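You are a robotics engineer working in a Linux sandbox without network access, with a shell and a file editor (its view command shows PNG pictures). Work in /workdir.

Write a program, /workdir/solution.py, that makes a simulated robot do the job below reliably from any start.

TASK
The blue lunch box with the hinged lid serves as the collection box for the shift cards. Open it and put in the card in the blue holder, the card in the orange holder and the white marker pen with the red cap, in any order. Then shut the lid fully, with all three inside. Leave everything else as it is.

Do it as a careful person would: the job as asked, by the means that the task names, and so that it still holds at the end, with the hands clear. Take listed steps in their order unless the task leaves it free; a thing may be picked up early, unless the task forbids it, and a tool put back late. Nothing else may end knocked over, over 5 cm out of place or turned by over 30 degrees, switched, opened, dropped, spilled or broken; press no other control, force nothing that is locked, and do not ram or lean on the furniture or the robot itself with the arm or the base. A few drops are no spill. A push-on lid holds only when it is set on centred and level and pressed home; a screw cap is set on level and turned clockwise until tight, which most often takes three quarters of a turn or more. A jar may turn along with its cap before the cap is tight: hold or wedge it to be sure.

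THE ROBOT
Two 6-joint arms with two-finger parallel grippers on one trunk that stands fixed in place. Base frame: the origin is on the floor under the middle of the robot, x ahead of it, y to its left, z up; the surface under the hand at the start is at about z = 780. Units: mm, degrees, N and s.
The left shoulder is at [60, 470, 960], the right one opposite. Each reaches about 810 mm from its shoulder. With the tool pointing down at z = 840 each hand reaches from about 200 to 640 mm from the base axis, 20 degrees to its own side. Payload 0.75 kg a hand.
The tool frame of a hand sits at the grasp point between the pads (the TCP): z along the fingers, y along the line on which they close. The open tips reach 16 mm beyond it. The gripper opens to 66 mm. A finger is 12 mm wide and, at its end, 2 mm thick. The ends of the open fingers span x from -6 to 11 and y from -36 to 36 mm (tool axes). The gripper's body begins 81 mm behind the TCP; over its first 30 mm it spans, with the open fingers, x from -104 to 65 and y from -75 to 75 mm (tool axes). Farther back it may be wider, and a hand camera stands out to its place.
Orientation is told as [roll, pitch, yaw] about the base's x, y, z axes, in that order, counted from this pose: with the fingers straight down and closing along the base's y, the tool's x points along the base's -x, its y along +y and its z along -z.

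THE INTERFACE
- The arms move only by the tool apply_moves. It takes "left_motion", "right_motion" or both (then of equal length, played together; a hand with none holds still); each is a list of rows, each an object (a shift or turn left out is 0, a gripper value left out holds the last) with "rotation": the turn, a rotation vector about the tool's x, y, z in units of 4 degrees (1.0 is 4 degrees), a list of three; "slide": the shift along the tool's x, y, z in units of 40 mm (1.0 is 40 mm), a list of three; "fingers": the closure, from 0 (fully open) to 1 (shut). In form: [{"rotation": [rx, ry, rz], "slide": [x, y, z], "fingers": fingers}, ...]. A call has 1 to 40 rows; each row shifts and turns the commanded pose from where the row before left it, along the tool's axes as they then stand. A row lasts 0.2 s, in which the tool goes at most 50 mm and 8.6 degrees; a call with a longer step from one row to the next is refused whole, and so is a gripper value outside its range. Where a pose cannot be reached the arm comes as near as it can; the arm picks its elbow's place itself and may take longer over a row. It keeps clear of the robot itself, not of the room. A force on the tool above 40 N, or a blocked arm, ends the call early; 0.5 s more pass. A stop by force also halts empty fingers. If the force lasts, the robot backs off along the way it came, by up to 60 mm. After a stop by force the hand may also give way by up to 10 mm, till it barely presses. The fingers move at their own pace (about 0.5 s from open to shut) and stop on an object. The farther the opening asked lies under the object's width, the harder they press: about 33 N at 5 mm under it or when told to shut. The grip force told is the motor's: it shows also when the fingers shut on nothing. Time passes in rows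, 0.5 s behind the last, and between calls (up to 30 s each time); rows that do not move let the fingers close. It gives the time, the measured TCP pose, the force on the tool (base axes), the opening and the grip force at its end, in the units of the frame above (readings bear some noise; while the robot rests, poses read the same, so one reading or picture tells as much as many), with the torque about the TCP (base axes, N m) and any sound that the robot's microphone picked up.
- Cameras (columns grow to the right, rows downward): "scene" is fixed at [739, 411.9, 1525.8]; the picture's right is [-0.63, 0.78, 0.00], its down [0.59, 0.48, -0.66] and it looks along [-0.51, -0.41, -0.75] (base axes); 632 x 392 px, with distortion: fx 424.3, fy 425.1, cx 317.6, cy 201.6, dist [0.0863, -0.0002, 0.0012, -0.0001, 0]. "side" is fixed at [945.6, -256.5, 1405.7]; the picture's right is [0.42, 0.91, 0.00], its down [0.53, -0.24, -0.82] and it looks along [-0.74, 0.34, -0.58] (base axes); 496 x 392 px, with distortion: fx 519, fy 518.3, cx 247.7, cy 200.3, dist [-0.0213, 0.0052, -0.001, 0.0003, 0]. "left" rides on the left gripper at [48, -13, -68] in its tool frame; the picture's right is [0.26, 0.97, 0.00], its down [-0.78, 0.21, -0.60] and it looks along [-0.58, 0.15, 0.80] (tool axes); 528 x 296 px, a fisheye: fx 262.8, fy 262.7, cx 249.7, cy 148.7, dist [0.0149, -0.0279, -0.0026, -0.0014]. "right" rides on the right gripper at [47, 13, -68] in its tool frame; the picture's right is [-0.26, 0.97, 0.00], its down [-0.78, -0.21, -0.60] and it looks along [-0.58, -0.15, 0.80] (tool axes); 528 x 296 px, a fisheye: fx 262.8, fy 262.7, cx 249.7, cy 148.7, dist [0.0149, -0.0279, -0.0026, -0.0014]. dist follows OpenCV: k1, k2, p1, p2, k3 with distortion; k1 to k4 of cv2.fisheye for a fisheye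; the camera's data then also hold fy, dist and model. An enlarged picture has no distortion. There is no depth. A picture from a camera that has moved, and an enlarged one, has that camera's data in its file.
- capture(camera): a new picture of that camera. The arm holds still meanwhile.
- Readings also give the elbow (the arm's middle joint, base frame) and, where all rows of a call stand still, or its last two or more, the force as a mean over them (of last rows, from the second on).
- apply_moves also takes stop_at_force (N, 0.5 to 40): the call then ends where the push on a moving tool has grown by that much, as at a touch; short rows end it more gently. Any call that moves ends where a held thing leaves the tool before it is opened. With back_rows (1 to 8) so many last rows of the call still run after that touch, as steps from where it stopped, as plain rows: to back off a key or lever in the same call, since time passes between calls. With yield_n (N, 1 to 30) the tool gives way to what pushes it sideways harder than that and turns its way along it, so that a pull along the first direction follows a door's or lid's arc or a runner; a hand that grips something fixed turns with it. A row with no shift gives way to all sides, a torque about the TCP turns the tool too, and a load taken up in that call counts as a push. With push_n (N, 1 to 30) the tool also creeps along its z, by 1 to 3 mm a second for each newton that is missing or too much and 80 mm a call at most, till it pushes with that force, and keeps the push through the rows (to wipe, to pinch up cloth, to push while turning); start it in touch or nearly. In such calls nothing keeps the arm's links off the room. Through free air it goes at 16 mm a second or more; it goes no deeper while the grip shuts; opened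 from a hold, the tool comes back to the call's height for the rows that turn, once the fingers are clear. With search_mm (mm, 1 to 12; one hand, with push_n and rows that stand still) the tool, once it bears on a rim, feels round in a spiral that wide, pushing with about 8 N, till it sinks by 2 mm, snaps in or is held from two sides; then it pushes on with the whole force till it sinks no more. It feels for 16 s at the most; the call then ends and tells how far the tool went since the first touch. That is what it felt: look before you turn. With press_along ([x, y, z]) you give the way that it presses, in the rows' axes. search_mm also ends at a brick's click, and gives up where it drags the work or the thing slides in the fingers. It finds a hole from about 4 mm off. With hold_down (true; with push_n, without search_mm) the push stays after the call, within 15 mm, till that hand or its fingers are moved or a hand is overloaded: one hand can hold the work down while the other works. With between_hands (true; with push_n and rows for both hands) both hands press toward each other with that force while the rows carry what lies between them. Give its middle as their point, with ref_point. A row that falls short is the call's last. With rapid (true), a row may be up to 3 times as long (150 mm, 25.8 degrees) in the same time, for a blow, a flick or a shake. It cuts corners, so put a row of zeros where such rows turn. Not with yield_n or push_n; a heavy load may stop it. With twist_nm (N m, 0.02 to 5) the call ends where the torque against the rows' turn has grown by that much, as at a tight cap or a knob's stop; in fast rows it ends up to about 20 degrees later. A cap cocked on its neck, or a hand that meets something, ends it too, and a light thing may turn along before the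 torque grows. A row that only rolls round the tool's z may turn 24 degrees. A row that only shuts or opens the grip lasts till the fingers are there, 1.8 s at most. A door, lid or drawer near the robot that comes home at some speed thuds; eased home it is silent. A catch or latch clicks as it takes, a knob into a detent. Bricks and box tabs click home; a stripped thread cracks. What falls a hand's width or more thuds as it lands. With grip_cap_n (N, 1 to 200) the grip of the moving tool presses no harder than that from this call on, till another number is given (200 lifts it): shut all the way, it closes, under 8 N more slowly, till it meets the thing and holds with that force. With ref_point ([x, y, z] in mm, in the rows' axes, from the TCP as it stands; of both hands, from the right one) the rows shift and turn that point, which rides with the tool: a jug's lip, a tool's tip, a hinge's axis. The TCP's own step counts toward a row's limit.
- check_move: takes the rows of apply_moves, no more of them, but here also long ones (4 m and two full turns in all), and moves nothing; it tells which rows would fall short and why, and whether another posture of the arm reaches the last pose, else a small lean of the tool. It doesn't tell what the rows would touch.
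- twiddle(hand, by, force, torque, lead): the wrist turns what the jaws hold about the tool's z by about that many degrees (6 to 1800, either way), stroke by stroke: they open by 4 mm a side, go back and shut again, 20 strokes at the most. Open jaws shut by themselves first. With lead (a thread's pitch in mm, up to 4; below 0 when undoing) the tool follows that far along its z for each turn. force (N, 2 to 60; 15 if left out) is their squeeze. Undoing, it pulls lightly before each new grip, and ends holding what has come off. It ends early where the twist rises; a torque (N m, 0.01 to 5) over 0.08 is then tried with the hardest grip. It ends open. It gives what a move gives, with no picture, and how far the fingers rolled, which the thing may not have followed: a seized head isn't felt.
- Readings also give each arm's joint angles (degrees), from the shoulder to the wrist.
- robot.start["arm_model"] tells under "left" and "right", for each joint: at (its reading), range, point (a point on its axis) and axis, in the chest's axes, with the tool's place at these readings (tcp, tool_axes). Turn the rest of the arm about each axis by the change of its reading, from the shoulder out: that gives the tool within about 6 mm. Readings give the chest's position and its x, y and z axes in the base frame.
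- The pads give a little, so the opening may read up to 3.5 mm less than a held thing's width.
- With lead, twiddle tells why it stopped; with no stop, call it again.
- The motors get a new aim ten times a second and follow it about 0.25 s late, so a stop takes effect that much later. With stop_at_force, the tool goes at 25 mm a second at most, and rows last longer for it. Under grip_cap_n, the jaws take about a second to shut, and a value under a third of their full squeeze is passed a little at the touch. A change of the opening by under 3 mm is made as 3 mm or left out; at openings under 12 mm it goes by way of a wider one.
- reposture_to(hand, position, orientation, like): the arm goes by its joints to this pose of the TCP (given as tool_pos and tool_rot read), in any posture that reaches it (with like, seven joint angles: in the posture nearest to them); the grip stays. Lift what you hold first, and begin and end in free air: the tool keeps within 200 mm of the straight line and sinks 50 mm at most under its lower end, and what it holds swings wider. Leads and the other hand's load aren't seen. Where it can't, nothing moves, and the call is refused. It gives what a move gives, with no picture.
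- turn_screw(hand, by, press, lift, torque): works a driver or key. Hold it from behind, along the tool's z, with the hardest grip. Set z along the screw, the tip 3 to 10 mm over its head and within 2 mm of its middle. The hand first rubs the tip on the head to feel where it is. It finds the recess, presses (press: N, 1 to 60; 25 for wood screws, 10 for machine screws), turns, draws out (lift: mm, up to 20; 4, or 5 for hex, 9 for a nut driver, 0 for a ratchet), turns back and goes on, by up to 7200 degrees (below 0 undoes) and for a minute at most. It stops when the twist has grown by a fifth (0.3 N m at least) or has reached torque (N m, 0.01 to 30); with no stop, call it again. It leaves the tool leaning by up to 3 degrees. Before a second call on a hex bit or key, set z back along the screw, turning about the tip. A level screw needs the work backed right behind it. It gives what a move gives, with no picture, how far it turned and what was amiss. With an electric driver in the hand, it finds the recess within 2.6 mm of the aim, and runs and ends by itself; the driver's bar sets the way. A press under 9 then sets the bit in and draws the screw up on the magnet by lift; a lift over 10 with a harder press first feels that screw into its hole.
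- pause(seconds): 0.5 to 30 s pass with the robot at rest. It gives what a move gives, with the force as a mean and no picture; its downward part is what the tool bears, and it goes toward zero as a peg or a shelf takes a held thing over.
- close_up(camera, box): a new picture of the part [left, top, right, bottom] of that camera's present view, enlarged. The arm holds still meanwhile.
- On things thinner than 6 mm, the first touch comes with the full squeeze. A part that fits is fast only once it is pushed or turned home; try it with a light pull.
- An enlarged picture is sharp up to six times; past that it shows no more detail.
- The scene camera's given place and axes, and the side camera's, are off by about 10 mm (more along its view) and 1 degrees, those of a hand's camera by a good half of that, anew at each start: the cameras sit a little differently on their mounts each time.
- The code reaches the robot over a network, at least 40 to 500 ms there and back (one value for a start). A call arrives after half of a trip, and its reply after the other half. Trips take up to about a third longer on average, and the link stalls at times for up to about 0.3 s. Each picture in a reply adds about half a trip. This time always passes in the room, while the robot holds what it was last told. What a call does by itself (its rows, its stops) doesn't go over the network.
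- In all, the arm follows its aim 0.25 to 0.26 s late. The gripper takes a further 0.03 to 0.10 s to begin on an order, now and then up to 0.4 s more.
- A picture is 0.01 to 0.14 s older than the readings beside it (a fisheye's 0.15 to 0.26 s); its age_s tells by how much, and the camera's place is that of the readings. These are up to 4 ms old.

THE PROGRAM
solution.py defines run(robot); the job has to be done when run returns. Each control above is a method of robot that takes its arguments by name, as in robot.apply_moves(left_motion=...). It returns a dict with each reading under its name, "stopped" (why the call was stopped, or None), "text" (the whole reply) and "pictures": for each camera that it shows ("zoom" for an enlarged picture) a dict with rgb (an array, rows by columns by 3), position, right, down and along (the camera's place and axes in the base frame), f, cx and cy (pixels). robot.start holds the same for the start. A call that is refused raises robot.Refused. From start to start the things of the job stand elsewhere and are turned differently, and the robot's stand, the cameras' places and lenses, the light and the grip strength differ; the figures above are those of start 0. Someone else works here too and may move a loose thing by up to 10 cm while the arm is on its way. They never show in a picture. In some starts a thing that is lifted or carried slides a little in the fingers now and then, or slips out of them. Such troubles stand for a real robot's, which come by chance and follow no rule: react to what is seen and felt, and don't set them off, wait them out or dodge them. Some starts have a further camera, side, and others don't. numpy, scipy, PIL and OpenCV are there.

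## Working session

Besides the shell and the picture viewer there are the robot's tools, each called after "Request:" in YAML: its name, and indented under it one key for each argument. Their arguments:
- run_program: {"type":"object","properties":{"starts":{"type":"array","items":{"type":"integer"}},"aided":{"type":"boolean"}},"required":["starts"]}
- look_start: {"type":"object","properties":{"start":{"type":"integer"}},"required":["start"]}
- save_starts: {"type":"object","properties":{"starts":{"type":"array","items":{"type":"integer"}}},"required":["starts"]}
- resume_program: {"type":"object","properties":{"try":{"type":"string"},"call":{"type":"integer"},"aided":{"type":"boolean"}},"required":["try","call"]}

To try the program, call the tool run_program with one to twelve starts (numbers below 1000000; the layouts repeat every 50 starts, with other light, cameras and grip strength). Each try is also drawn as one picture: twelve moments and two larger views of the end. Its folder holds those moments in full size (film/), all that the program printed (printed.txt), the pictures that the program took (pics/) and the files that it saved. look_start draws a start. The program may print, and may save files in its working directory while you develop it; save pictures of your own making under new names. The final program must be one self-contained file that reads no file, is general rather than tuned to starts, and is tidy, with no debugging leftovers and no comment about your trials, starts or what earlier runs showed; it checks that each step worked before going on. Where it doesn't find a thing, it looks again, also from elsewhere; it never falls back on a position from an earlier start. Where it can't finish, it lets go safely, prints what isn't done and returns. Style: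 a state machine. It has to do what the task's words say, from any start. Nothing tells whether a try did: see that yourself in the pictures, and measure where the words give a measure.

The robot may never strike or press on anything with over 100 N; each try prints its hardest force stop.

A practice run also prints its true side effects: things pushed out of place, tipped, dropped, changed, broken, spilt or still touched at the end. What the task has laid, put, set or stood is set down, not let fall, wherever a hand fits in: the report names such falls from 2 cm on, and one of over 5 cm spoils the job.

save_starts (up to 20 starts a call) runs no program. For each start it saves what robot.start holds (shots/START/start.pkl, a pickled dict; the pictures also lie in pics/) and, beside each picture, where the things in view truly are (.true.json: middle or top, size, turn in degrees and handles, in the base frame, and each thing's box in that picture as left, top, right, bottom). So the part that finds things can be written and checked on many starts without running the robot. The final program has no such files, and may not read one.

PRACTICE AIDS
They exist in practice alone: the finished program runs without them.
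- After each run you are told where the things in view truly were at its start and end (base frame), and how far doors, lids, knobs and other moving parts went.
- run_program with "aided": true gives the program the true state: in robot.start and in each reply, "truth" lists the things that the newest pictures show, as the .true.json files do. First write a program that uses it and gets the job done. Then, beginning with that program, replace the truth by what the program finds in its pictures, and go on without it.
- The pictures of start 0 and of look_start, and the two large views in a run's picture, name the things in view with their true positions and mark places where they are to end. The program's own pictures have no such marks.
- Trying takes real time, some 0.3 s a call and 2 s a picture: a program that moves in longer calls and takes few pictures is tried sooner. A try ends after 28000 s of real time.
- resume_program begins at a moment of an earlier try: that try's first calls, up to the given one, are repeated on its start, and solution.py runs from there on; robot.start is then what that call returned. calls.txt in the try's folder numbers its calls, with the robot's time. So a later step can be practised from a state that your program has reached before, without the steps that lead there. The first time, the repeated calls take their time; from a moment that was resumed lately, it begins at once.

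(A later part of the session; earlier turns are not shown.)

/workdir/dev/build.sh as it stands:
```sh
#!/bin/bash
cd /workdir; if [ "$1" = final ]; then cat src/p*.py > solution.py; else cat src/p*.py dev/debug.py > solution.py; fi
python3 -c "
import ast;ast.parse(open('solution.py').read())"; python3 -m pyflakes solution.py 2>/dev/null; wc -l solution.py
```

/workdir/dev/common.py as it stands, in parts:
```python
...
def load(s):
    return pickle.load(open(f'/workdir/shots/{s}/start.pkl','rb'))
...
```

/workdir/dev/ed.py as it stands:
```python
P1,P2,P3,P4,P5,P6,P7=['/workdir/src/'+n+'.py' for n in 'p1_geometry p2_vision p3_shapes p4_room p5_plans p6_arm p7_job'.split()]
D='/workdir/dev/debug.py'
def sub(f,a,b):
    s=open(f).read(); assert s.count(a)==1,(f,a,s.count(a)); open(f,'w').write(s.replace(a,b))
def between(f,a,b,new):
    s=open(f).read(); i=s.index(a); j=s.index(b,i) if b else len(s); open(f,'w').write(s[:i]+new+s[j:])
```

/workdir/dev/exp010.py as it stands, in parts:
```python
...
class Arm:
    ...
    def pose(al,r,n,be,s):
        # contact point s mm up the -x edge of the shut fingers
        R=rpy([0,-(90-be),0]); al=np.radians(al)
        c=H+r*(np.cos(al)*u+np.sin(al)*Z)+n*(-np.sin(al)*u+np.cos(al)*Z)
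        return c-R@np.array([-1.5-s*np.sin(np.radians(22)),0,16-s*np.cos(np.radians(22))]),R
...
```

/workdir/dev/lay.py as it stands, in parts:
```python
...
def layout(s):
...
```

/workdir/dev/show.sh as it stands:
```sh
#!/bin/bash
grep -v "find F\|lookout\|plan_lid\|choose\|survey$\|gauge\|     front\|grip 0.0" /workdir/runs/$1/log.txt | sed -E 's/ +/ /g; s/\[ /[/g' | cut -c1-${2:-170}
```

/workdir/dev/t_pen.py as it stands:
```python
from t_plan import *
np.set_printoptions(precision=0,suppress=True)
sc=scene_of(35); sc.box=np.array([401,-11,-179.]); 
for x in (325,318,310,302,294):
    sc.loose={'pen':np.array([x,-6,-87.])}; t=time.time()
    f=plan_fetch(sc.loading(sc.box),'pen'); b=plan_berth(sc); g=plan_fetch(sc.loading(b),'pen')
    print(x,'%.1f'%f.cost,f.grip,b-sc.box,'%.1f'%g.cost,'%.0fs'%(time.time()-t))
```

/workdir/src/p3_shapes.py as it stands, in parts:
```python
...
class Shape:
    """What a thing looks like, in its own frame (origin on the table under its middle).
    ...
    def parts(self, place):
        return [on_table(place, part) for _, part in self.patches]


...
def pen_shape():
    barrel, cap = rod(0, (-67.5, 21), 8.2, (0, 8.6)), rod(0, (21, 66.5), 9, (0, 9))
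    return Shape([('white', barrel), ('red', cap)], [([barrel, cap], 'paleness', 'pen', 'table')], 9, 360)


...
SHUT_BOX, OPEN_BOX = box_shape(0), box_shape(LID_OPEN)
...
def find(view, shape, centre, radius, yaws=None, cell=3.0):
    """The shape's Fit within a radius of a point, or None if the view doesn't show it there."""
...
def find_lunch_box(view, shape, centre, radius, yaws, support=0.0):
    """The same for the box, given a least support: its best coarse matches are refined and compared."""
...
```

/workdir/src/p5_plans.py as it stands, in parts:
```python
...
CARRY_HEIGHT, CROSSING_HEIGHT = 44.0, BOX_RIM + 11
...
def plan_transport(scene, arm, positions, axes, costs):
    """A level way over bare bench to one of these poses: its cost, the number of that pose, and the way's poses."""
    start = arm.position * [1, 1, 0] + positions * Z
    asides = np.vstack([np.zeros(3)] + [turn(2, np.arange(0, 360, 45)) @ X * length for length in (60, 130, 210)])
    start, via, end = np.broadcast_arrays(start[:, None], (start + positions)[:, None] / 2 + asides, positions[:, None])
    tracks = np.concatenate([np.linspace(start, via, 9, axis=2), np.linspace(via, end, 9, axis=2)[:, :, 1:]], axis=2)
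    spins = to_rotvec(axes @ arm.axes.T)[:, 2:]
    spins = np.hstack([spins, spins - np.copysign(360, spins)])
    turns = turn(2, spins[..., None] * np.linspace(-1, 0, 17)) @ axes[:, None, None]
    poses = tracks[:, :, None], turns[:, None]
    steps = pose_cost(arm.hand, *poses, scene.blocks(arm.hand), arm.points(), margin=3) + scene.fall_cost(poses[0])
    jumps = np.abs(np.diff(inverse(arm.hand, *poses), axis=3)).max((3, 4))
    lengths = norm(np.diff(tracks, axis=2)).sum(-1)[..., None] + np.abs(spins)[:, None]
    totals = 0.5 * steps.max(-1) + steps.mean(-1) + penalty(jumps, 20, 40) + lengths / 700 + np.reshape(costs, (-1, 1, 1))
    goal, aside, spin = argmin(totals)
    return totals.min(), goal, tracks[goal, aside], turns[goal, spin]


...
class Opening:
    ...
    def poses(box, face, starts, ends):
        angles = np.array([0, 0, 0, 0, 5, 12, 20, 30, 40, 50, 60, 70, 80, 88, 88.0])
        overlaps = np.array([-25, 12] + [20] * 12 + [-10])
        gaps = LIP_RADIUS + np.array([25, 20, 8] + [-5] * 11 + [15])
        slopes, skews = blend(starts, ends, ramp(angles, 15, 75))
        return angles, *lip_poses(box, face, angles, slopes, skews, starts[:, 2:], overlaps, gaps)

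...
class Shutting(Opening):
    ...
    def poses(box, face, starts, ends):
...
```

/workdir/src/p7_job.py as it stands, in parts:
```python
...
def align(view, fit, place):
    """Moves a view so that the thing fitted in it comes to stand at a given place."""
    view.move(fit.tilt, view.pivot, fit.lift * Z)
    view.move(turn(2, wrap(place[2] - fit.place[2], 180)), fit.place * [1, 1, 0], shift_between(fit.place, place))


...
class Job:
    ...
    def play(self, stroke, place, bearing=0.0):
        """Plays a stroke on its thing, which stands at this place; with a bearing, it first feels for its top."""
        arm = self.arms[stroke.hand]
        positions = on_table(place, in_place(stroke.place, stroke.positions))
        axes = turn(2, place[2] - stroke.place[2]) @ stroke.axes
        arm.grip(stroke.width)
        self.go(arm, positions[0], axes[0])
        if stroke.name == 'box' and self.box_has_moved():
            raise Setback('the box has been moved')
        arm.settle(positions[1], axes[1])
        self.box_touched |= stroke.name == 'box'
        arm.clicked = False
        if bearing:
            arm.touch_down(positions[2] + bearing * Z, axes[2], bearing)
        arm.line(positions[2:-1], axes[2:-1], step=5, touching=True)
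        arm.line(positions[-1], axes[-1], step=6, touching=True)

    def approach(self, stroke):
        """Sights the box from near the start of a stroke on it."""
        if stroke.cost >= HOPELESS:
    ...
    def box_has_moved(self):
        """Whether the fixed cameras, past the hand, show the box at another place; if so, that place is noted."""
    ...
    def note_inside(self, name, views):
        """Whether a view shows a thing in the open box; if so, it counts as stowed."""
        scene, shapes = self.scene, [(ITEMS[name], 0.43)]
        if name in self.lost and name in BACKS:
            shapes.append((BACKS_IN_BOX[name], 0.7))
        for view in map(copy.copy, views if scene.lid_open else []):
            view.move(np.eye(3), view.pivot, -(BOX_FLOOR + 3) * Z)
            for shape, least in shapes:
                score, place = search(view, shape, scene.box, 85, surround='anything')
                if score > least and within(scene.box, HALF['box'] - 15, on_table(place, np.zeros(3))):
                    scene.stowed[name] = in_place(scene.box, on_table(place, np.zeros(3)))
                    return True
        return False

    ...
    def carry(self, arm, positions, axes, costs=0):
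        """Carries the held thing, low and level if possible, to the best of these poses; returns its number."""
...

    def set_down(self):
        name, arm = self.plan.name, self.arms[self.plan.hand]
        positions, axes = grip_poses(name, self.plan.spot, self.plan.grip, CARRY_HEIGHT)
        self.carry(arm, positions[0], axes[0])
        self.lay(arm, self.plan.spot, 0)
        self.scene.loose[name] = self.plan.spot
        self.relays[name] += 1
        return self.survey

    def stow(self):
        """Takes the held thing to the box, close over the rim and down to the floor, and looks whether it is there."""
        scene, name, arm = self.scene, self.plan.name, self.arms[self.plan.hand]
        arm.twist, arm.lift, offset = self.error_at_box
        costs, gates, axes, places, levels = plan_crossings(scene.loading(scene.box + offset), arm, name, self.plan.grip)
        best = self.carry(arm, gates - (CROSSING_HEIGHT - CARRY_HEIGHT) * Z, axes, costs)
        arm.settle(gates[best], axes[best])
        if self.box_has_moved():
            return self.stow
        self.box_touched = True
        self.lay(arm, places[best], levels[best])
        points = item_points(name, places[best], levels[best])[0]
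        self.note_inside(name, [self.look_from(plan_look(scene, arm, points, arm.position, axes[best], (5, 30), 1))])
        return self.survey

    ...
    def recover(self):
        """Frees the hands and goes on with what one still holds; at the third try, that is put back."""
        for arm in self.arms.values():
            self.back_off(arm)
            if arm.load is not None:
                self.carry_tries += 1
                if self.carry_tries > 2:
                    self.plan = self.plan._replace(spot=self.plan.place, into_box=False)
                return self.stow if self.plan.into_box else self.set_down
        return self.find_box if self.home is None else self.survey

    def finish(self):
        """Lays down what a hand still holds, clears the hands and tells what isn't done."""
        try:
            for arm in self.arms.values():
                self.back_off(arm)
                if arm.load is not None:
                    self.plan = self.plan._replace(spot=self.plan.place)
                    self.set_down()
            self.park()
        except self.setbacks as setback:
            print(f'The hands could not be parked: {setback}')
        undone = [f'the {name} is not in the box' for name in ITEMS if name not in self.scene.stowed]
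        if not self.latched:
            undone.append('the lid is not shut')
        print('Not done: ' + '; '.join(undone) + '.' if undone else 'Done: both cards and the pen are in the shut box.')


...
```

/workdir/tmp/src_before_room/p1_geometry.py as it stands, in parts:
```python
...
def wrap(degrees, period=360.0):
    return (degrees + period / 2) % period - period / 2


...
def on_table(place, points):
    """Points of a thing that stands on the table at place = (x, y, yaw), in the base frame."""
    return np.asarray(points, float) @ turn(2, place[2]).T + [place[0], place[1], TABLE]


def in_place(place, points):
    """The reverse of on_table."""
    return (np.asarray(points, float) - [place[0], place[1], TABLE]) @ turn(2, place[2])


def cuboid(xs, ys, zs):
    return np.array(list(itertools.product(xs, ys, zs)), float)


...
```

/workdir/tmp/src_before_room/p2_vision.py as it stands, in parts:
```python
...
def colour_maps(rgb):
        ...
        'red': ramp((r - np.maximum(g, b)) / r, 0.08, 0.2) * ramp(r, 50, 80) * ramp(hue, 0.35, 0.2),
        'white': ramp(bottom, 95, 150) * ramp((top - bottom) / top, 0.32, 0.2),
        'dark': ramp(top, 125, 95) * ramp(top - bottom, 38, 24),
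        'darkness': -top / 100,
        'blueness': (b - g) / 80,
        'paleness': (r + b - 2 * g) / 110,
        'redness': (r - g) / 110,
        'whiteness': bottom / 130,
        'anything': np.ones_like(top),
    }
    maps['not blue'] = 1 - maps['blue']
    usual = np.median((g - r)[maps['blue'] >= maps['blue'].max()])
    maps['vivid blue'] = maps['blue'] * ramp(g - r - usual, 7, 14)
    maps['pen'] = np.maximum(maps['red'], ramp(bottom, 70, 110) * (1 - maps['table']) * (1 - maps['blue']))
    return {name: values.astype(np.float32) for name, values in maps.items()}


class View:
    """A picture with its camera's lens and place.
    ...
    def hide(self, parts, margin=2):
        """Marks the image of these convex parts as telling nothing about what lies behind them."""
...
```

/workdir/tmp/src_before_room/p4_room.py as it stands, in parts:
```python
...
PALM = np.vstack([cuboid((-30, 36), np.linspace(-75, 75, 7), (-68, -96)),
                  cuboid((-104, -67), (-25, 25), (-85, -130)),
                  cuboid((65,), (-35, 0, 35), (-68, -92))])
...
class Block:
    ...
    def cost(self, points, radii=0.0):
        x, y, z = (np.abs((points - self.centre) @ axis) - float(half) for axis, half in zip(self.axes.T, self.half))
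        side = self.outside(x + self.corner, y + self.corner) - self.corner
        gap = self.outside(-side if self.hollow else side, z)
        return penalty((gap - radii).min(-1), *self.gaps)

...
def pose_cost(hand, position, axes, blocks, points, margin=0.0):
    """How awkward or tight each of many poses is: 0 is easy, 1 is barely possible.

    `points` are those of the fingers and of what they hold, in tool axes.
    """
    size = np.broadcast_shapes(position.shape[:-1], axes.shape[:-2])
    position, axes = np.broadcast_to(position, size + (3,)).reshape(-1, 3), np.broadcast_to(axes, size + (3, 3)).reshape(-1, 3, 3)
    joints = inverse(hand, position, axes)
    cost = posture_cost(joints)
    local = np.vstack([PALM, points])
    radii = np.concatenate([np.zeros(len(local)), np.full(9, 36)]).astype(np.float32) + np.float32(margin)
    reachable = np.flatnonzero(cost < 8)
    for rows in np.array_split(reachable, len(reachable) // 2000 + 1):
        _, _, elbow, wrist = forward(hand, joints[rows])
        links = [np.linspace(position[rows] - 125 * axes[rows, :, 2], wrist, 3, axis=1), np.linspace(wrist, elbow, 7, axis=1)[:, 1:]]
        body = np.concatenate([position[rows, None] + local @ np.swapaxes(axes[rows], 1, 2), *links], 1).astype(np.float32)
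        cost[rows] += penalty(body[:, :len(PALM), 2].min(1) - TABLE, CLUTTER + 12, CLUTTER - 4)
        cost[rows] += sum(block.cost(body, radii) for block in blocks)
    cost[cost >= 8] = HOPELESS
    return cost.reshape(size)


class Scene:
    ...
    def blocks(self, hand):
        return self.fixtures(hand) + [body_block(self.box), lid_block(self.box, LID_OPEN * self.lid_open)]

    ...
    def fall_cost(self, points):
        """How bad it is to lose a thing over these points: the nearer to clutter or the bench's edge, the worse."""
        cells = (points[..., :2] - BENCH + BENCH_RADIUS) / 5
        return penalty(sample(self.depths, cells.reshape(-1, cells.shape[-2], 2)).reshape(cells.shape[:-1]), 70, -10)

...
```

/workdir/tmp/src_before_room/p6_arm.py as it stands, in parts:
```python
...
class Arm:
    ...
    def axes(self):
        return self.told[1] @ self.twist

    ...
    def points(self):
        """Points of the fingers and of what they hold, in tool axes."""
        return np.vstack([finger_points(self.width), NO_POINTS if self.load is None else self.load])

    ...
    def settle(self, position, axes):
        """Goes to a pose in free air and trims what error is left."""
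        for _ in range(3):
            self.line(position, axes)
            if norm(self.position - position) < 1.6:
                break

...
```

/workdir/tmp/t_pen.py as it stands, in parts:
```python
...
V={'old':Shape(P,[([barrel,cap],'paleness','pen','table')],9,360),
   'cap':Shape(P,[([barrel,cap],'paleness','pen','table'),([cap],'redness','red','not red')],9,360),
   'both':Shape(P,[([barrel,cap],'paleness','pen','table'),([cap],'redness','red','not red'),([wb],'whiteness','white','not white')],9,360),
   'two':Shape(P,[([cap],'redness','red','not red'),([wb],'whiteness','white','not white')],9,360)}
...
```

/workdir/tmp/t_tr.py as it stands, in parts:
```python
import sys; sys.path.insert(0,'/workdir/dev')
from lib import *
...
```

```bash
cd /workdir; cat > tmp/e1.py <<'E'
import sys; sys.path.insert(0,'/workdir/dev')
from ed import *
sub(P2,"""    maps['not blue'] = 1 - maps['blue']
""","""    maps.update({f'not {name}': 1 - maps[name] for name in ('blue', 'red', 'table')})
""")
sub(P2,"""        'anything': np.ones_like(top),
""","")
sub(P3,"""    return Shape([('white', barrel), ('red', cap)], [([barrel, cap], 'paleness', 'pen', 'table')], 9, 360)""",
"""    contours = [([barrel, cap], 'paleness', 'pen', 'table'), ([cap], 'redness', 'red', 'not red')]
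    return Shape([('white', barrel), ('red', cap)], contours, 9, 360)""")
sub(P4,"cuboid((-104, -67), (-25, 25), (-85, -130)),","cuboid((-108, -67), (-28, 0, 28), (-85, -130)),")
sub(P5,"""    steps = pose_cost(arm.hand, *poses, scene.blocks(arm.hand), arm.points(), margin=3) + scene.fall_cost(poses[0])
""","""    margins = np.minimum(3 + 3 * np.minimum(np.arange(17), np.arange(17)[::-1]), 12)
    steps = pose_cost(arm.hand, *poses, scene.blocks(arm.hand), arm.points(), margins) + scene.fall_cost(poses[0])
""")
sub(P4,"""    `points` are those of the fingers and of what they hold, in tool axes.
""","""    `points` are those of the fingers and of what they hold, in tool axes; the margin may differ by pose.
""")
sub(P4,"""    radii = np.concatenate([np.zeros(len(local)), np.full(9, 36)]).astype(np.float32) + np.float32(margin)
""","""    radii = np.concatenate([np.zeros(len(local)), np.full(9, 36)]).astype(np.float32)
    margins = np.broadcast_to(np.float32(margin), size).reshape(-1, 1)
""")
sub(P4,"sum(block.cost(body, radii) for block in blocks)","sum(block.cost(body, radii + margins[rows]) for block in blocks)")
sub(P7,"surround='anything'","surround='not table'")
sub(P7,"""        best = self.carry(arm, gates - (CROSSING_HEIGHT - CARRY_HEIGHT) * Z, axes, costs)
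        arm.settle(gates[best], axes[best])
        if self.box_has_moved():
""","""        arm.clicked = False
        best = self.carry(arm, gates - (CROSSING_HEIGHT - CARRY_HEIGHT) * Z, axes, costs)
        arm.settle(gates[best], axes[best])
        if arm.clicked:
            scene.lid_open = False
            return self.put_back()
        if self.box_has_moved():
""")
sub(P7,"""    def set_down(self):
""","""    def put_back(self):
        self.plan = self.plan._replace(spot=self.plan.place, into_box=False)
        return self.set_down

    def set_down(self):
""")
sub(P7,"""                if self.carry_tries > 2:
                    self.plan = self.plan._replace(spot=self.plan.place, into_box=False)
""","""                if self.carry_tries > 2:
                    return self.put_back()
""")
sub(P7,"""                    self.plan = self.plan._replace(spot=self.plan.place)
                    self.set_down()
""","""                    self.put_back()
                    self.set_down()
""")
sub(P7,'''        """Takes the held thing to the box, close over the rim and down to the floor, and looks whether it is there."""''',
'''        """Takes the held thing to the box, close over the rim and down to the floor, and looks whether it is there.

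        A click on the way means that the lid has fallen shut.
        """''')
E
python3 tmp/e1.py; python3 tmp/t_tr.py | head -24; grep -n "anything" src/*.py dev/*.py; cat dev/noside.py; ls dev shots | head -100 | tr '\n' ' '
```

```text
[[-0.6 -0.8 -0.1]
 [-0.8  0.6 -0.2]
 [ 0.2 -0.  -1. ]] [[ 1. -0. -0.]
 [ 0.  1.  0.]
 [ 0. -0.  1.]]
0 angle to told 3.4093875064219428
2.4282610838092378 1.6420785517614238 [[532.5 216.8 839.9]
 [462.  330.4 839.9]
 [391.4 184.1 839.9]] -230.2999999999998 [24.6 45.9 61.4 10.  75.4 73.1]
[532.5 216.8 839.9] gap 17 [ 65. -35. -68.] [  33.3 -119.7   19.5] [24.6 45.9 61.4 10.  75.4 73.1]
[523.7 231.  839.9] gap 33 [ 65. -35. -68.] [  27.1 -137.7   -3.6] [23.9 44.5 63.9  9.  76.6 58.4]
[514.9 245.2 839.9] gap 28 [ 36. -75. -68.] [  27.1 -132.5   15.7] [23.5 43.  66.8  7.4 77.3 43.9]
[506.1 259.4 839.9] gap 43 [ 36. -75. -68.] [  19.8 -148.   -11.5] [23.2 41.3 70.   5.3 77.3 29.7]
[497.3 273.6 839.9] gap 56 [-30. -75. -96.] [  46.2 -159.4   24.8] [23.  39.3 73.8  2.9 76.5 15.8]
[488.4 287.8 839.9] gap 62 [-30. -75. -96.] [  38.5 -167.3   -3.8] [22.9 37.  78.   0.4 75.   2.1]
[479.6 302.  839.9] gap 77 [-108.  -28. -130.] [  74.3 -169.9   52.7] [ 22.8  34.4  82.8  -2.2  72.6 -11.5]
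[470.8 316.2 839.9] gap 61 [-108.  -28. -130.] [  65.  -165.5   18.1] [ 22.6  31.6  87.9  -4.8  69.5 -24.8]
[462.  330.4 839.9] gap 64 [-108.  -28. -130.] [  54.8 -168.5  -20.1] [ 22.3  28.5  93.3  -7.3  65.8 -38.2]
[453.2 312.1 839.9] gap 52 [-108.    0. -130.] [  51.  -152.3  -34.1] [ 25.6  27.4  95.3  -8.9  63.7 -48.3]
[444.3 293.8 839.9] gap 41 [-108.   28.  -85.] [   4.9 -138.2  -35.2] [ 28.8  26.3  97.2 -10.2  61.3 -58.5]
[435.5 275.5 839.9] gap 64 [-108.   28.  -85.] [  -5.5 -118.9  -74.1] [ 31.9  25.3  98.9 -11.3  58.8 -69. ]
[426.7 257.2 839.9] gap 49 [-30.  75. -68.] [   2.5 -149.4  -31.8] [ 34.8  24.4 100.5 -12.   56.3 -79.8]
[417.9 238.9 839.9] gap 52 [-30.  75. -68.] [  -5.1 -123.4  -59.9] [ 37.5  23.6 101.8 -12.3  53.7 -91.1]
[409.1 220.6 839.9] gap 39 [ 36.  75. -68.] [  12.9 -133.9  -37.3] [  39.9   23.   102.8  -12.1   51.2 -103. ]

# ======== no side camera
_spy = Spy.__init__
def spy2(s, r):
    _spy(s, r); s.start = dict(r.start, pictures={k: v for k, v in r.start['pictures'].items() if k != 'side'})
Spy.__init__ = spy2
dev: arm0.py build.sh colstat.py common.py debug.py ed.py exp010.py exp012.py exp013.py exp_hold.py exp_shut.py explib.py f1.py f2.py fitbox.py fitfinger.py g1.py inject.py kin.py lay.py lib.py mont.py noside.py show.sh t_b2.py t_band.py t_blue.py t_box.py t_carry.py t_d.py t_fixed.py t_force.py t_front.py t_gauge.py t_gauge2.py t_hand.py t_open.py t_over.py t_pen.py t_plan.py t_plan2.py t_plan3.py t_shut.py t_sup.py t_top.py t_why.py  shots: 0 1 10 11 12 13 14 15 16 17 18 19 2 20 21 22 23 24 25 26 27 28 29 3 30 31 32 33 34 35 36 37 38 39 4 5 6 7 8 9 
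```

```bash
cd /workdir; python3 - <<'E'
import sys; sys.path.insert(0,'/workdir/dev')
from ed import *
sub(P7,"""    def put_back(self):
""","""    def put_back(self):
        \"\"\"Turns the plan into one that lays the held thing where it was taken from.\"\"\"
""")
E
cat > tmp/t_pen4.py <<'E'
import sys; sys.path.insert(0,'/workdir/tmp')
from t_pen import *
out={k:[] for k in ('old','cap')}
for s in range(40):
    S=load(s); L=layout(s)
    for c in ('scene','side'):
        if c not in S['pictures']: continue
        v=View(S['pictures'][c]); f=find_lunch_box(v,SHUT_BOX,L['box'],60,[L['box'][2]])
        if f is None: continue
        align(v,f,L['box']); v.hide(SHUT_BOX.parts(L['box'])); v.doubt=(0.05,0.5)
        for k in out:
            ft=find(v,V[k],L['pen'],40)
            out[k].append([np.nan]*4 if ft is None else [*in_place(L['pen'],on_table(ft.place,np.zeros(3)))[:2],wrap(ft.place[2]-L['pen'][2],180),ft.support])
for k,a in out.items():
    a=np.array(a); print(k,len(a),np.isnan(a[:,0]).sum(),np.sqrt(np.nanmean(a[:,:3]**2,0)),np.nanmax(np.abs(a[:,:3]),0),100*np.nanpercentile(a[:,3],[0,10,50]))
E
python3 tmp/t_pen4.py
```

```text
old 80 3 [3.  3.  0.6] [11.3  7.3  1.6] [45.2 76.6 93.9]
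cap 80 3 [3.4 3.  0.6] [11.8  7.3  1.5] [62.4 78.6 92.8]
```

```bash
cd /workdir; dev/build.sh; cat dev/noside.py >> solution.py; python3 -m pyflakes solution.py 2>&1 | head
```

```text
2068 solution.py
python3.13: No module named pyflakes
```

Request:
run_program:
  starts: [101,102,103,104,106,108,109,120]
  aided: true

```text
start 101: the program ran to its end; ended at 438 s after 153 calls; force stops 0; side effects: none; picture: runs/034_start101/film.png
truly, at the start (base frame, mm): second lunch box lid middle [389.0, 32.0, 847.0], turned to -0.0 degrees (shut 0.0, open 105.0); shift card holder middle [527.0, 213.0, 783.0], turned 50.0 degrees; shift card holder middle [367.0, -153.0, 783.0], turned -159.0 degrees; marker pen middle [223.0, 29.0, 789.0], turned 88.0 degrees; lunch box middle [392.0, 32.0, 801.0], turned -89.0 degrees; height gauge set key middle [600.0, -181.0, 977.0], slid to -0.0 (shut 0.0, open 5.0); height gauge plunger middle [600.0, -210.0, 1004.0], slid to -0.0 (shut 0.0, open 60.0); steel hob knob middle [299.0, -292.0, 792.0], turned 176.0 degrees; steel hob knob middle [351.0, -291.0, 792.0], turned -180.0 degrees; steel hob knob middle [398.0, -292.0, 792.0], turned -177.0 degrees; 20 mm gauge block middle [465.0, -250.0, 790.0], turned -176.0 degrees; drilled valve casting middle [557.0, -6.0, 792.0], turned 180.0 degrees
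truly, at the end (base frame, mm): second lunch box lid middle [398.0, 34.0, 847.0], turned to -0.0 degrees (shut 0.0, open 105.0); shift card holder middle [400.0, 55.0, 787.0], turned 180.0 degrees; shift card holder middle [396.0, 17.0, 793.0], turned -149.0 degrees; marker pen middle [406.0, 52.0, 805.0], turned -59.0 degrees; steel hob knob middle [299.0, -292.0, 792.0], turned 176.0 degrees; steel hob knob middle [351.0, -291.0, 792.0], turned -180.0 degrees; steel hob knob middle [398.0, -292.0, 792.0], turned -177.0 degrees; 20 mm gauge block middle [465.0, -250.0, 790.0], turned -176.0 degrees; lunch box middle [400.0, 34.0, 801.0], turned -89.0 degrees; cotton rag middle [437.0, -452.0, 781.0], its own corners [[571.0, -364.0, 781.0], [314.0, -359.0, 782.0], [307.0, -531.0, 781.0], [563.0, -536.0, 781.0]], 100% lying open; height gauge plunger middle [600.0, -210.0, 1004.0], slid to -0.0 (shut 0.0, open 60.0); height gauge set key middle [600.0, -181.0, 977.0], slid to -0.0 (shut 0.0, open 5.0)
truly, parts that move: second lunch box lid turns from 0 (shut) to 105 (open) degrees: -0 at the start, -0 to 105 on the way, -0 at the end; height gauge set key slides from 0 (shut) to 5 (open) mm: -0 at the start, -0 to -0 on the way, -0 at the end; height gauge plunger slides from 0 (shut) to 60 (open) mm: -0 at the start, -0 to -0 on the way, -0 at the end; main bench right drawer slides from 0 (shut) to 320 (open) mm: 0 at the start, 0 to 0 on the way, 0 at the end
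Setback in pick: the orange card is not in the fingers
Done: both cards and the pen are in the shut box.
{'open_lid': 1, 'aim': 4, 'pick': 4, 'stow': 3, 'recover': 1, 'shut_lid': 1} {'orange card': 0} 417s

start 102: the program ran to its end; ended at 493 s after 173 calls; force stops 0; side effects: none; picture: runs/034_start102/film.png
truly, at the start (base frame, mm): second lunch box lid middle [552.0, 14.0, 847.0], turned to -0.0 degrees (shut 0.0, open 105.0); shift card holder middle [437.0, 159.0, 783.0], turned -157.0 degrees; shift card holder middle [414.0, -234.0, 783.0], turned 66.0 degrees; marker pen middle [402.0, -140.0, 789.0], turned -18.0 degrees; steel hob knob middle [349.0, -342.0, 792.0], turned 176.0 degrees; steel hob knob middle [401.0, -341.0, 792.0], turned -180.0 degrees; height gauge set key middle [650.0, -231.0, 977.0], slid to -0.0 (shut 0.0, open 5.0); height gauge plunger middle [650.0, -260.0, 1004.0], slid to -0.0 (shut 0.0, open 60.0); steel hob knob middle [448.0, -342.0, 792.0], turned -177.0 degrees; 20 mm gauge block middle [515.0, -300.0, 790.0], turned -176.0 degrees; lunch box middle [552.0, 17.0, 801.0], turned -3.0 degrees
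truly, at the end (base frame, mm): second lunch box lid middle [553.0, 23.0, 847.0], turned to -0.0 degrees (shut 0.0, open 105.0); shift card holder middle [506.0, 34.0, 787.0], turned 176.0 degrees; lunch box top [553.0, 26.0, 784.0], turned -5.0 degrees; shift card holder middle [507.0, 33.0, 793.0], turned 176.0 degrees; marker pen middle [530.0, 13.0, 805.0], turned -5.0 degrees; steel hob knob middle [349.0, -342.0, 792.0], turned 176.0 degrees; steel hob knob middle [401.0, -341.0, 792.0], turned -180.0 degrees; steel hob knob middle [448.0, -342.0, 792.0], turned -177.0 degrees; 20 mm gauge block middle [515.0, -300.0, 790.0], turned -176.0 degrees
truly, parts that move: second lunch box lid turns from 0 (shut) to 105 (open) degrees: -0 at the start, -0 to 105 on the way, -0 at the end; height gauge set key slides from 0 (shut) to 5 (open) mm: -0 at the start, -0 to -0 on the way, -0 at the end; height gauge plunger slides from 0 (shut) to 60 (open) mm: -0 at the start, -0 to -0 on the way, -0 at the end; main bench right drawer slides from 0 (shut) to 320 (open) mm: 0 at the start, 0 to 0 on the way, 0 at the end
Done: both cards and the pen are in the shut box.
{'pick': 5, 'set_down': 2, 'open_lid': 1, 'aim': 3, 'stow': 3, 'shut_lid': 1} {} 436s

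start 103: the program ran to its end; ended at 477 s after 149 calls; force stops 0; side effects: none; picture: runs/034_start103/film.png
truly, at the start (base frame, mm): second lunch box lid middle [490.0, -33.0, 847.0], turned to -0.0 degrees (shut 0.0, open 105.0); shift card holder middle [391.0, 239.0, 783.0], turned -7.0 degrees; shift card holder middle [371.0, -177.0, 783.0], turned -95.0 degrees; marker pen middle [334.0, 74.0, 789.0], turned 47.0 degrees; steel hob knob middle [349.0, -292.0, 792.0], turned 176.0 degrees; steel hob knob middle [401.0, -291.0, 792.0], turned -180.0 degrees; lunch box middle [493.0, -33.0, 801.0], turned -92.0 degrees; steel hob knob middle [448.0, -292.0, 792.0], turned -177.0 degrees; height gauge plunger middle [650.0, -210.0, 1004.0], slid to -0.0 (shut 0.0, open 60.0); height gauge set key middle [650.0, -181.0, 977.0], slid to -0.0 (shut 0.0, open 5.0); 20 mm gauge block middle [515.0, -250.0, 790.0], turned -176.0 degrees
truly, at the end (base frame, mm): second lunch box lid middle [511.0, -27.0, 847.0], turned to -0.0 degrees (shut 0.0, open 105.0); shift card holder middle [517.0, -2.0, 787.0], turned -37.0 degrees; lunch box top [513.0, -27.0, 784.0], turned -96.0 degrees; shift card holder middle [512.0, -51.0, 792.0], turned 8.0 degrees; marker pen middle [515.0, -30.0, 805.0], turned 55.0 degrees; steel hob knob middle [349.0, -292.0, 792.0], turned 176.0 degrees; steel hob knob middle [401.0, -291.0, 792.0], turned -180.0 degrees; steel hob knob middle [448.0, -292.0, 792.0], turned -177.0 degrees; 20 mm gauge block middle [515.0, -250.0, 790.0], turned -176.0 degrees
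truly, parts that move: second lunch box lid turns from 0 (shut) to 105 (open) degrees: -0 at the start, -0 to 105 on the way, -0 at the end; height gauge plunger slides from 0 (shut) to 60 (open) mm: -0 at the start, -0 to -0 on the way, -0 at the end; height gauge set key slides from 0 (shut) to 5 (open) mm: -0 at the start, -0 to -0 on the way, -0 at the end; main bench right drawer slides from 0 (shut) to 320 (open) mm: 0 at the start, 0 to 0 on the way, 0 at the end
Setback in pick: the pen is not where it was
Done: both cards and the pen are in the shut box.
{'open_lid': 1, 'aim': 4, 'pick': 4, 'stow': 3, 'recover': 1, 'shut_lid': 1} {} 431s

start 104: the program ran to its end; ended at 844 s after 278 calls; force stops 0; side effects: none; picture: runs/034_start104/film.png
truly, at the start (base frame, mm): second lunch box lid middle [500.0, 32.0, 847.0], turned to -0.0 degrees (shut 0.0, open 105.0); shift card holder middle [542.0, 303.0, 783.0], turned 72.0 degrees; shift card holder middle [343.0, -99.0, 783.0], turned -112.0 degrees; marker pen middle [247.0, 67.0, 789.0], turned -156.0 degrees; steel hob knob middle [299.0, -242.0, 792.0], turned 176.0 degrees; steel hob knob middle [351.0, -241.0, 792.0], turned -180.0 degrees; height gauge plunger middle [600.0, -160.0, 1004.0], slid to -0.0 (shut 0.0, open 60.0); height gauge set key middle [600.0, -131.0, 977.0], slid to -0.0 (shut 0.0, open 5.0); steel hob knob middle [398.0, -242.0, 792.0], turned -177.0 degrees; 20 mm gauge block middle [465.0, -200.0, 790.0], turned -176.0 degrees; lunch box middle [497.0, 31.0, 801.0], turned 107.0 degrees; main bench right drawer middle [520.0, 214.0, 666.0], slid to 0.0 (shut 0.0, open 320.0)
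truly, at the end (base frame, mm): second lunch box lid middle [506.0, 30.0, 847.0], turned to -0.0 degrees (shut 0.0, open 105.0); shift card holder middle [489.0, 52.0, 787.0], turned 10.0 degrees; shift card holder middle [498.0, 29.0, 793.0], turned -96.0 degrees; marker pen middle [549.0, 53.0, 793.0], turned 113.0 degrees; steel hob knob middle [299.0, -242.0, 792.0], turned 176.0 degrees; steel hob knob middle [351.0, -241.0, 792.0], turned -180.0 degrees; steel hob knob middle [398.0, -242.0, 792.0], turned -177.0 degrees; 20 mm gauge block middle [465.0, -200.0, 790.0], turned -176.0 degrees; cotton rag middle [437.0, -402.0, 781.0], its own corners [[571.0, -314.0, 781.0], [314.0, -309.0, 782.0], [307.0, -481.0, 781.0], [563.0, -486.0, 781.0]], 100% lying open
truly, parts that move: second lunch box lid turns from 0 (shut) to 105 (open) degrees: -0 at the start, -0 to 105 on the way, -0 at the end; height gauge plunger slides from 0 (shut) to 60 (open) mm: -0 at the start, -0 to -0 on the way, -0 at the end; height gauge set key slides from 0 (shut) to 5 (open) mm: -0 at the start, -0 to -0 on the way, -0 at the end; main bench right drawer slides from 0 (shut) to 320 (open) mm: 0 at the start, 0 to 0 on the way, 0 at the end
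Not done: the pen is not in the box.
{'pick': 5, 'set_down': 2, 'drag': 2, 'open_lid': 1, 'aim': 3, 'stow': 3, 'search': 2, 'shut_lid': 1} {'pen': 2} 745s

start 106: the program ran to its end; ended at 370 s after 129 calls; force stops 0; side effects: none; picture: runs/034_start106/film.png
truly, at the start (base frame, mm): second lunch box lid middle [368.0, 66.0, 847.0], turned to -0.0 degrees (shut 0.0, open 105.0); shift card holder middle [374.0, 258.0, 783.0], turned -30.0 degrees; shift card holder middle [253.0, -185.0, 783.0], turned -137.0 degrees; marker pen middle [219.0, -52.0, 789.0], turned 83.0 degrees; lunch box middle [371.0, 66.0, 801.0], turned -93.0 degrees; height gauge set key middle [600.0, -181.0, 977.0], slid to -0.0 (shut 0.0, open 5.0); steel hob knob middle [299.0, -292.0, 792.0], turned 176.0 degrees; height gauge plunger middle [600.0, -210.0, 1004.0], slid to -0.0 (shut 0.0, open 60.0); drilled valve casting middle [499.0, -38.0, 792.0], turned -180.0 degrees; steel hob knob middle [351.0, -291.0, 792.0], turned -180.0 degrees; steel hob knob middle [398.0, -292.0, 792.0], turned -177.0 degrees; 20 mm gauge block middle [465.0, -250.0, 790.0], turned -176.0 degrees; drilled valve casting middle [574.0, -39.0, 792.0], turned -180.0 degrees
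truly, at the end (base frame, mm): second lunch box lid middle [382.0, 62.0, 847.0], turned to -0.0 degrees (shut 0.0, open 105.0); shift card holder middle [393.0, 82.0, 787.0], turned -166.0 degrees; shift card holder middle [385.0, 39.0, 793.0], turned 13.0 degrees; marker pen middle [366.0, 65.0, 805.0], turned 88.0 degrees; steel hob knob middle [299.0, -292.0, 792.0], turned 176.0 degrees; steel hob knob middle [351.0, -291.0, 792.0], turned -180.0 degrees; steel hob knob middle [398.0, -292.0, 792.0], turned -177.0 degrees; lunch box middle [385.0, 62.0, 801.0], turned -92.0 degrees; 20 mm gauge block middle [465.0, -250.0, 790.0], turned -176.0 degrees; cotton rag middle [438.0, -452.0, 781.0], its own corners [[571.0, -363.0, 781.0], [315.0, -359.0, 782.0], [307.0, -531.0, 781.0], [564.0, -536.0, 781.0]], 100% lying open; height gauge plunger middle [600.0, -210.0, 1004.0], slid to -0.0 (shut 0.0, open 60.0); height gauge set key middle [600.0, -181.0, 977.0], slid to -0.0 (shut 0.0, open 5.0)
truly, parts that move: second lunch box lid turns from 0 (shut) to 105 (open) degrees: -0 at the start, -0 to 105 on the way, -0 at the end; height gauge set key slides from 0 (shut) to 5 (open) mm: -0 at the start, -0 to -0 on the way, -0 at the end; height gauge plunger slides from 0 (shut) to 60 (open) mm: -0 at the start, -0 to -0 on the way, -0 at the end; main bench right drawer slides from 0 (shut) to 320 (open) mm: 0 at the start, 0 to 0 on the way, 0 at the end
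Done: both cards and the pen are in the shut box.
{'open_lid': 1, 'aim': 3, 'pick': 3, 'stow': 3, 'shut_lid': 1} {} 363s

start 108: the program ran to its end; ended at 433 s after 153 calls; force stops 0; side effects: none; picture: runs/034_start108/film.png
truly, at the start (base frame, mm): second lunch box lid middle [480.0, 13.0, 847.0], turned to -0.0 degrees (shut 0.0, open 105.0); shift card holder middle [412.0, 149.0, 783.0], turned -135.0 degrees; shift card holder middle [477.0, -180.0, 783.0], turned 146.0 degrees; marker pen middle [295.0, -96.0, 789.0], turned 147.0 degrees; steel hob knob middle [349.0, -342.0, 792.0], turned 176.0 degrees; lunch box middle [480.0, 16.0, 801.0], turned -1.0 degrees; steel hob knob middle [401.0, -341.0, 792.0], turned -180.0 degrees; steel hob knob middle [448.0, -342.0, 792.0], turned -177.0 degrees; height gauge set key middle [650.0, -231.0, 977.0], slid to -0.0 (shut 0.0, open 5.0); height gauge plunger middle [650.0, -260.0, 1004.0], slid to -0.0 (shut 0.0, open 60.0); 20 mm gauge block middle [515.0, -300.0, 790.0], turned -176.0 degrees; drilled valve casting middle [607.0, -127.0, 792.0], turned -180.0 degrees
truly, at the end (base frame, mm): second lunch box lid middle [482.0, 23.0, 847.0], turned to -0.0 degrees (shut 0.0, open 105.0); shift card holder middle [462.0, 30.0, 787.0], turned 178.0 degrees; lunch box top [482.0, 26.0, 784.0], turned -1.0 degrees; shift card holder middle [455.0, 31.0, 793.0], turned -133.0 degrees; marker pen middle [458.0, 11.0, 805.0], turned 179.0 degrees; steel hob knob middle [349.0, -342.0, 792.0], turned 176.0 degrees; steel hob knob middle [401.0, -341.0, 792.0], turned -180.0 degrees; steel hob knob middle [448.0, -342.0, 792.0], turned -177.0 degrees; 20 mm gauge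 block middle [515.0, -300.0, 790.0], turned -176.0 degrees
truly, parts that move: second lunch box lid turns from 0 (shut) to 105 (open) degrees: -0 at the start, -0 to 105 on the way, -0 at the end; height gauge set key slides from 0 (shut) to 5 (open) mm: -0 at the start, -0 to -0 on the way, -0 at the end; height gauge plunger slides from 0 (shut) to 60 (open) mm: -0 at the start, -0 to -0 on the way, -0 at the end; main bench right drawer slides from 0 (shut) to 320 (open) mm: 0 at the start, 0 to 0 on the way, 0 at the end
Done: both cards and the pen are in the shut box.
{'pick': 4, 'set_down': 1, 'open_lid': 1, 'aim': 3, 'stow': 3, 'shut_lid': 1} {} 395s

start 109: the program ran to its end; ended at 465 s after 154 calls; force stops 0; side effects: none; picture: runs/034_start109/film.png
truly, at the start (base frame, mm): second lunch box lid middle [507.0, -90.0, 847.0], turned to -0.0 degrees (shut 0.0, open 105.0); shift card holder middle [551.0, 119.0, 783.0], turned 11.0 degrees; shift card holder middle [466.0, -230.0, 783.0], turned 180.0 degrees; marker pen middle [325.0, 61.0, 789.0], turned 169.0 degrees; height gauge plunger middle [600.0, -260.0, 1004.0], slid to -0.0 (shut 0.0, open 60.0); height gauge set key middle [600.0, -231.0, 977.0], slid to -0.0 (shut 0.0, open 5.0); steel hob knob middle [351.0, -341.0, 792.0], turned -180.0 degrees; steel hob knob middle [299.0, -342.0, 792.0], turned 176.0 degrees; steel hob knob middle [398.0, -342.0, 792.0], turned -177.0 degrees; 20 mm gauge block middle [465.0, -300.0, 790.0], turned -176.0 degrees; lunch box middle [508.0, -87.0, 801.0], turned -19.0 degrees; cotton rag middle [437.0, -502.0, 781.0], its own corners [[570.0, -414.0, 781.0], [314.0, -409.0, 782.0], [307.0, -581.0, 781.0], [563.0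, -586.0, 781.0]], 100% lying open
truly, at the end (base frame, mm): second lunch box lid middle [511.0, -80.0, 847.0], turned to -0.0 degrees (shut 0.0, open 105.0); shift card holder middle [484.0, -85.0, 787.0], turned -110.0 degrees; shift card holder middle [487.0, -78.0, 793.0], turned -171.0 degrees; marker pen middle [482.0, -89.0, 804.0], turned 144.0 degrees; steel hob knob middle [299.0, -342.0, 792.0], turned 176.0 degrees; steel hob knob middle [351.0, -341.0, 792.0], turned -180.0 degrees; steel hob knob middle [398.0, -342.0, 792.0], turned -177.0 degrees; 20 mm gauge block middle [465.0, -300.0, 790.0], turned -176.0 degrees; height gauge plunger middle [600.0, -260.0, 1004.0], slid to -0.0 (shut 0.0, open 60.0); height gauge set key middle [600.0, -231.0, 977.0], slid to -0.0 (shut 0.0, open 5.0)
truly, parts that move: second lunch box lid turns from 0 (shut) to 105 (open) degrees: -0 at the start, -0 to 105 on the way, -0 at the end; height gauge plunger slides from 0 (shut) to 60 (open) mm: -0 at the start, -0 to -0 on the way, -0 at the end; height gauge set key slides from 0 (shut) to 5 (open) mm: -0 at the start, -0 to -0 on the way, -0 at the end; main bench right drawer slides from 0 (shut) to 320 (open) mm: 0 at the start, 0 to 0 on the way, 0 at the end
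Done: both cards and the pen are in the shut box.
{'pick': 4, 'set_down': 1, 'open_lid': 1, 'aim': 3, 'stow': 3, 'shut_lid': 1} {} 428s

start 120: the program ran to its end; ended at 751 s after 253 calls; force stops 0; side effects: none; picture: runs/034_start120/film.png
truly, at the start (base frame, mm): second lunch box lid middle [440.0, 60.0, 847.0], turned to -0.0 degrees (shut 0.0, open 105.0); shift card holder middle [676.0, 215.0, 783.0], turned 92.0 degrees; shift card holder middle [528.0, -91.0, 783.0], turned -11.0 degrees; marker pen middle [343.0, -96.0, 789.0], turned -42.0 degrees; steel hob knob middle [299.0, -292.0, 792.0], turned 176.0 degrees; height gauge plunger middle [600.0, -210.0, 1004.0], slid to -0.0 (shut 0.0, open 60.0); height gauge set key middle [600.0, -181.0, 977.0], slid to -0.0 (shut 0.0, open 5.0); steel hob knob middle [351.0, -291.0, 792.0], turned -180.0 degrees; lunch box middle [440.0, 57.0, 801.0], turned 170.0 degrees; steel hob knob middle [398.0, -292.0, 792.0], turned -177.0 degrees; 20 mm gauge block middle [465.0, -250.0, 790.0], turned -176.0 degrees
truly, at the end (base frame, mm): second lunch box lid middle [438.0, 51.0, 847.0], turned to -0.0 degrees (shut 0.0, open 105.0); shift card holder middle [464.0, 42.0, 787.0], turned 82.0 degrees; lunch box top [438.0, 48.0, 784.0], turned 171.0 degrees; shift card holder middle [391.0, 42.0, 787.0], turned -98.0 degrees; marker pen middle [440.0, 72.0, 799.0], turned -7.0 degrees; steel hob knob middle [299.0, -292.0, 792.0], turned 176.0 degrees; steel hob knob middle [351.0, -291.0, 792.0], turned -180.0 degrees; steel hob knob middle [398.0, -292.0, 792.0], turned -177.0 degrees; 20 mm gauge block middle [465.0, -250.0, 790.0], turned -176.0 degrees; cotton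 rag middle [438.0, -452.0, 781.0], its own corners [[571.0, -363.0, 781.0], [315.0, -359.0, 782.0], [307.0, -531.0, 781.0], [564.0, -536.0, 781.0]], 100% lying open; height gauge plunger middle [600.0, -210.0, 1004.0], slid to -0.0 (shut 0.0, open 60.0); height gauge set key middle [600.0, -181.0, 977.0], slid to -0.0 (shut 0.0, open 5.0); lunch box middle [438.0, 48.0, 801.0], turned 171.0 degrees
truly, parts that move: second lunch box lid turns from 0 (shut) to 105 (open) degrees: -0 at the start, -0 to 105 on the way, -0 at the end; height gauge plunger slides from 0 (shut) to 60 (open) mm: -0 at the start, -0 to -0 on the way, -0 at the end; height gauge set key slides from 0 (shut) to 5 (open) mm: -0 at the start, -0 to -0 on the way, -0 at the end; main bench right drawer slides from 0 (shut) to 320 (open) mm: 0 at the start, 0 to 0 on the way, 0 at the end
Setback in pick: the pen is not where it was
Done: both cards and the pen are in the shut box.
{'drag': 3, 'pick': 6, 'set_down': 2, 'open_lid': 1, 'aim': 4, 'stow': 3, 'search': 1, 'recover': 1, 'shut_lid': 1} {} 757s
```

```bash
cd /workdir; dev/show.sh 034_start104 150 | grep -A40 "stow pen" | head -70; echo; dev/show.sh 034_start101 150 | grep -B14 -A3 EXC; echo; dev/show.sh 034_start103 150 | grep -B5 -A4 EXC;  echo; dev/show.sh 034_start120 150 | grep -B5 -A6 EXC
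```

```text
[166 481s] stow pen left 1.3 [15. 0. -10.] True
 transport 47.8 of 1.9 len 489 spin 266
 GATE moved False true-believed [1.2 2.6 -2.2] underside 51.0 pick lift -0.2 box lift 3.0 box off [0.6 0.7 0.2]
 line left off [0.5 0.1 1.6] F [3.3, -3.2, 6.8] w 15.6
 line left off [2.8 -3.3 2.9] F [-1.7, 2.2, -8.4] w 31.5
 inside 0.68 [469.1 122.7 105. ] [3.1 5.7 -3. ]
 inside 0.31 [458.1 123.1 112.5] [-7.9 6.1 4.5]
 = open 105.0 box [416.1 93.1 18. ] [-1.3 -3.9 -0.1] home [495. 29.9 17.1] front 0.62 {} ['blue card', 'orange card']
[181 524s] search
 find H pen 460 None
 inside 0.81 [479.1 117.1 112.5] [13.1 0.1 4.5]
 find H pen 460 None
 inside 0.47 [497.1 105.1 112.5] [31.1 -11.9 4.5]
 find H pen 460 None
 inside 0.07 [458.1 93.1 22.5] [-7.9 -23.9 -85.5]
 find H pen 460 None
 inside 0.06 [377.1 165.1 75. ] [-88.9 48.1 -33. ]
 find H pen 460 None
 inside 0.66 [473.1 117.1 112.5] [7.1 0.1 4.5]
 find H pen 460 None
 inside 0.75 [476.1 117.1 112.5] [10.1 0.1 4.5]
 find H pen 460 None
 inside 0.55 [455.1 168.1 112.5] [-10.9 51.1 4.5]
 inside 0.31 [458. 123.2 112.5] [-8. 6.2 4.5]
 = open 105.0 box [416. 93.2 18. ] [-1.4 -3.8 -0.1] home [495. 29.9 17.1] front 0.62 {} ['blue card', 'orange card']
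[213 608s] search
 find H pen 460 None
 inside 0.82 [479. 117.2 112.5] [13. 0.2 4.5]
 find H pen 460 None
 inside 0.45 [497. 108.2 112.5] [31. -8.8 4.5]
 find H pen 460 None
 inside 0.07 [494. 105.2 22.5] [28. -11.8 -85.5]
 find H pen 460 None
 inside 0.06 [377. 168.2 75. ] [-89. 51.2 -33. ]
 find H pen 460 None
 inside 0.65 [473. 117.2 112.5] [7. 0.2 4.5]
 find H pen 460 None
 inside 0.75 [476. 117.2 112.5] [10. 0.2 4.5]
 find H pen 460 None
 inside 0.52 [458. 165.2 112.5] [-8. 48.2 4.5]
 inside 0.31 [458.1 123.1 112.5] [-7.9 6.1 4.5]

 line left off [0.9 -1.2 1.7] F [-0.7, 2.6, 5.7] w 52.8
 line left off [0.1 -1.5 1. ] F [-1.5, 2.2, -9.2] w 65.8
 inside 0.75 [401.4 53.7 0. ] [-1.6 -0.3 0. ]
 = open 105.0 box [401.3 32.6 180.9] [-1.7 -1.7 0.3] home [383.3 29.6 1.7] front 0.64 {'o': [364.0, -153.0, 21.0], 'p': [218.0, 26.0, 90.0]} ['blue ca
[58 194s] aim
 sight box (sup 0.86, err, ([6.3, -9.3, 0.3]), dev, ([0.3, 0.6, 0.2, 0.3, 0.3, 0.7])) twist [-1. -0.9 0.7] lift 3.4
[61 205s] pick orange card right 0.2 [-20. 0. 0.] True
 find H orange card 35 (sc 0.75 sup 0.98, ([372.3, -157.9, 20.4]), err, ([5.3, -4.9, -0.6]), x, ([1.3, -1.5, -2.7]))
 sight orange card twist [-1.6 -2.8 0.9] lift 0.7
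 find H orange card 35 (sc 0.70 sup 0.98, ([372.3, -158. , 20.4]), err, ([5.3, -5. , -0.6]), x, ([-0.3, -0.7, 0. ]))
 sight orange card twist [-1.2 -3.3 0.8] lift 0.7
 line right off [0.8 -1.6 3.7] F [-9.2, -9.9, 14.8] w 66.1
 line right off [0.9 -1.5 2.5] F [-13.9, -15.9, 11.9] w 66.1
 touched: lift 2.0
 EXC Setback('the orange card is not in the fingers')
[72 225s] recover
 line right off [1.5 0. 1.8] F [0.8, 1.5, -9.5] w 15.9
 = open 105.0 box [401.1 32.6 180.5] [-1.9 -1.7 -0.1] home [383.3 29.6 1.7] front 0.64 {'p': [218.0, 26.0, 90.0], 'o': [333.0, -222.0, 19.0]} ['blue c

 GATE moved False
[90 283s] pick pen right 0.3 [-30. 0. 0.] True
 find H pen 35 (sc 0.61 sup 0.89, ([325.8, 84.9, 47.4]), err, ([-8.2, 10.9, 0.4]), x, ([-0.3, 1.7, -3.4]))
 sight pen twist [-0.8 -0.3 0.3] lift -4.5
 find H pen 35 None
 EXC Setback('the pen is not where it was')
[97 298s] recover
 line right off [0.6 -1.2 -1.6] F [7.5, 18.9, -3.5] w 65.9
 = open 105.0 box [512.7 -22.5 176.1] [-1.3 5.1 1.3] home [487.5 -27.6 -1. ] front 0.75 {'p': [381.0, 104.0, 48.0]} ['blue card', 'orange card']
[102 310s] aim

 sight box (sup 0.76, err, ([1.1, -4.2, 1.1]), dev, ([0.4, 0.7, 0.1, 0.4, 0.2, 0.5])) twist [-0.5 -1.8 -1.1] lift -1.2
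[192 637s] pick pen left 0.2 [15. 0. 0.] True
 find H pen 35 (sc 0.75 sup 0.88, ([332.9, 210.1, 0.4]), err, ([0.9, -3.9, 0.4]), x, ([-0.1, 0.1, -2.3]))
 sight pen twist [-0.6 -1.9 -1.1] lift -3.6
 find H pen 35 None
 EXC Setback('the pen is not where it was')
[198 653s] recover
 line left off [0.7 2.2 -2.5] F [0.4, 0.6, -9.8] w 65.8
 = open 105.0 box [438.8 34.3 82.5] [1.2 -14. 1.1] home [438.5 48.3 80.4] front 1.05 {'p': [356.0, 151.0, 356.0]} ['blue card', 'orange card']
[204 665s] aim
 sight box (sup 0.80, err, ([-0.5, 0.1, 1.1]), dev, ([0.6, 1.3, 0.3, 1. , 0.2, 0.7])) twist [-0.9 0.7 -1.9] lift -1.1
[207 674s] pick pen left 0.2 [0. 0. -10.] True
```

```bash
cd /workdir; python3 - <<'E'
import sys; sys.path.insert(0,'/workdir/dev')
from ed import *
sub(P7,"HALF['box'] - 15, on_table","HALF['box'] - 4, on_table")
E
dev/build.sh
```

```text
2068 solution.py
```

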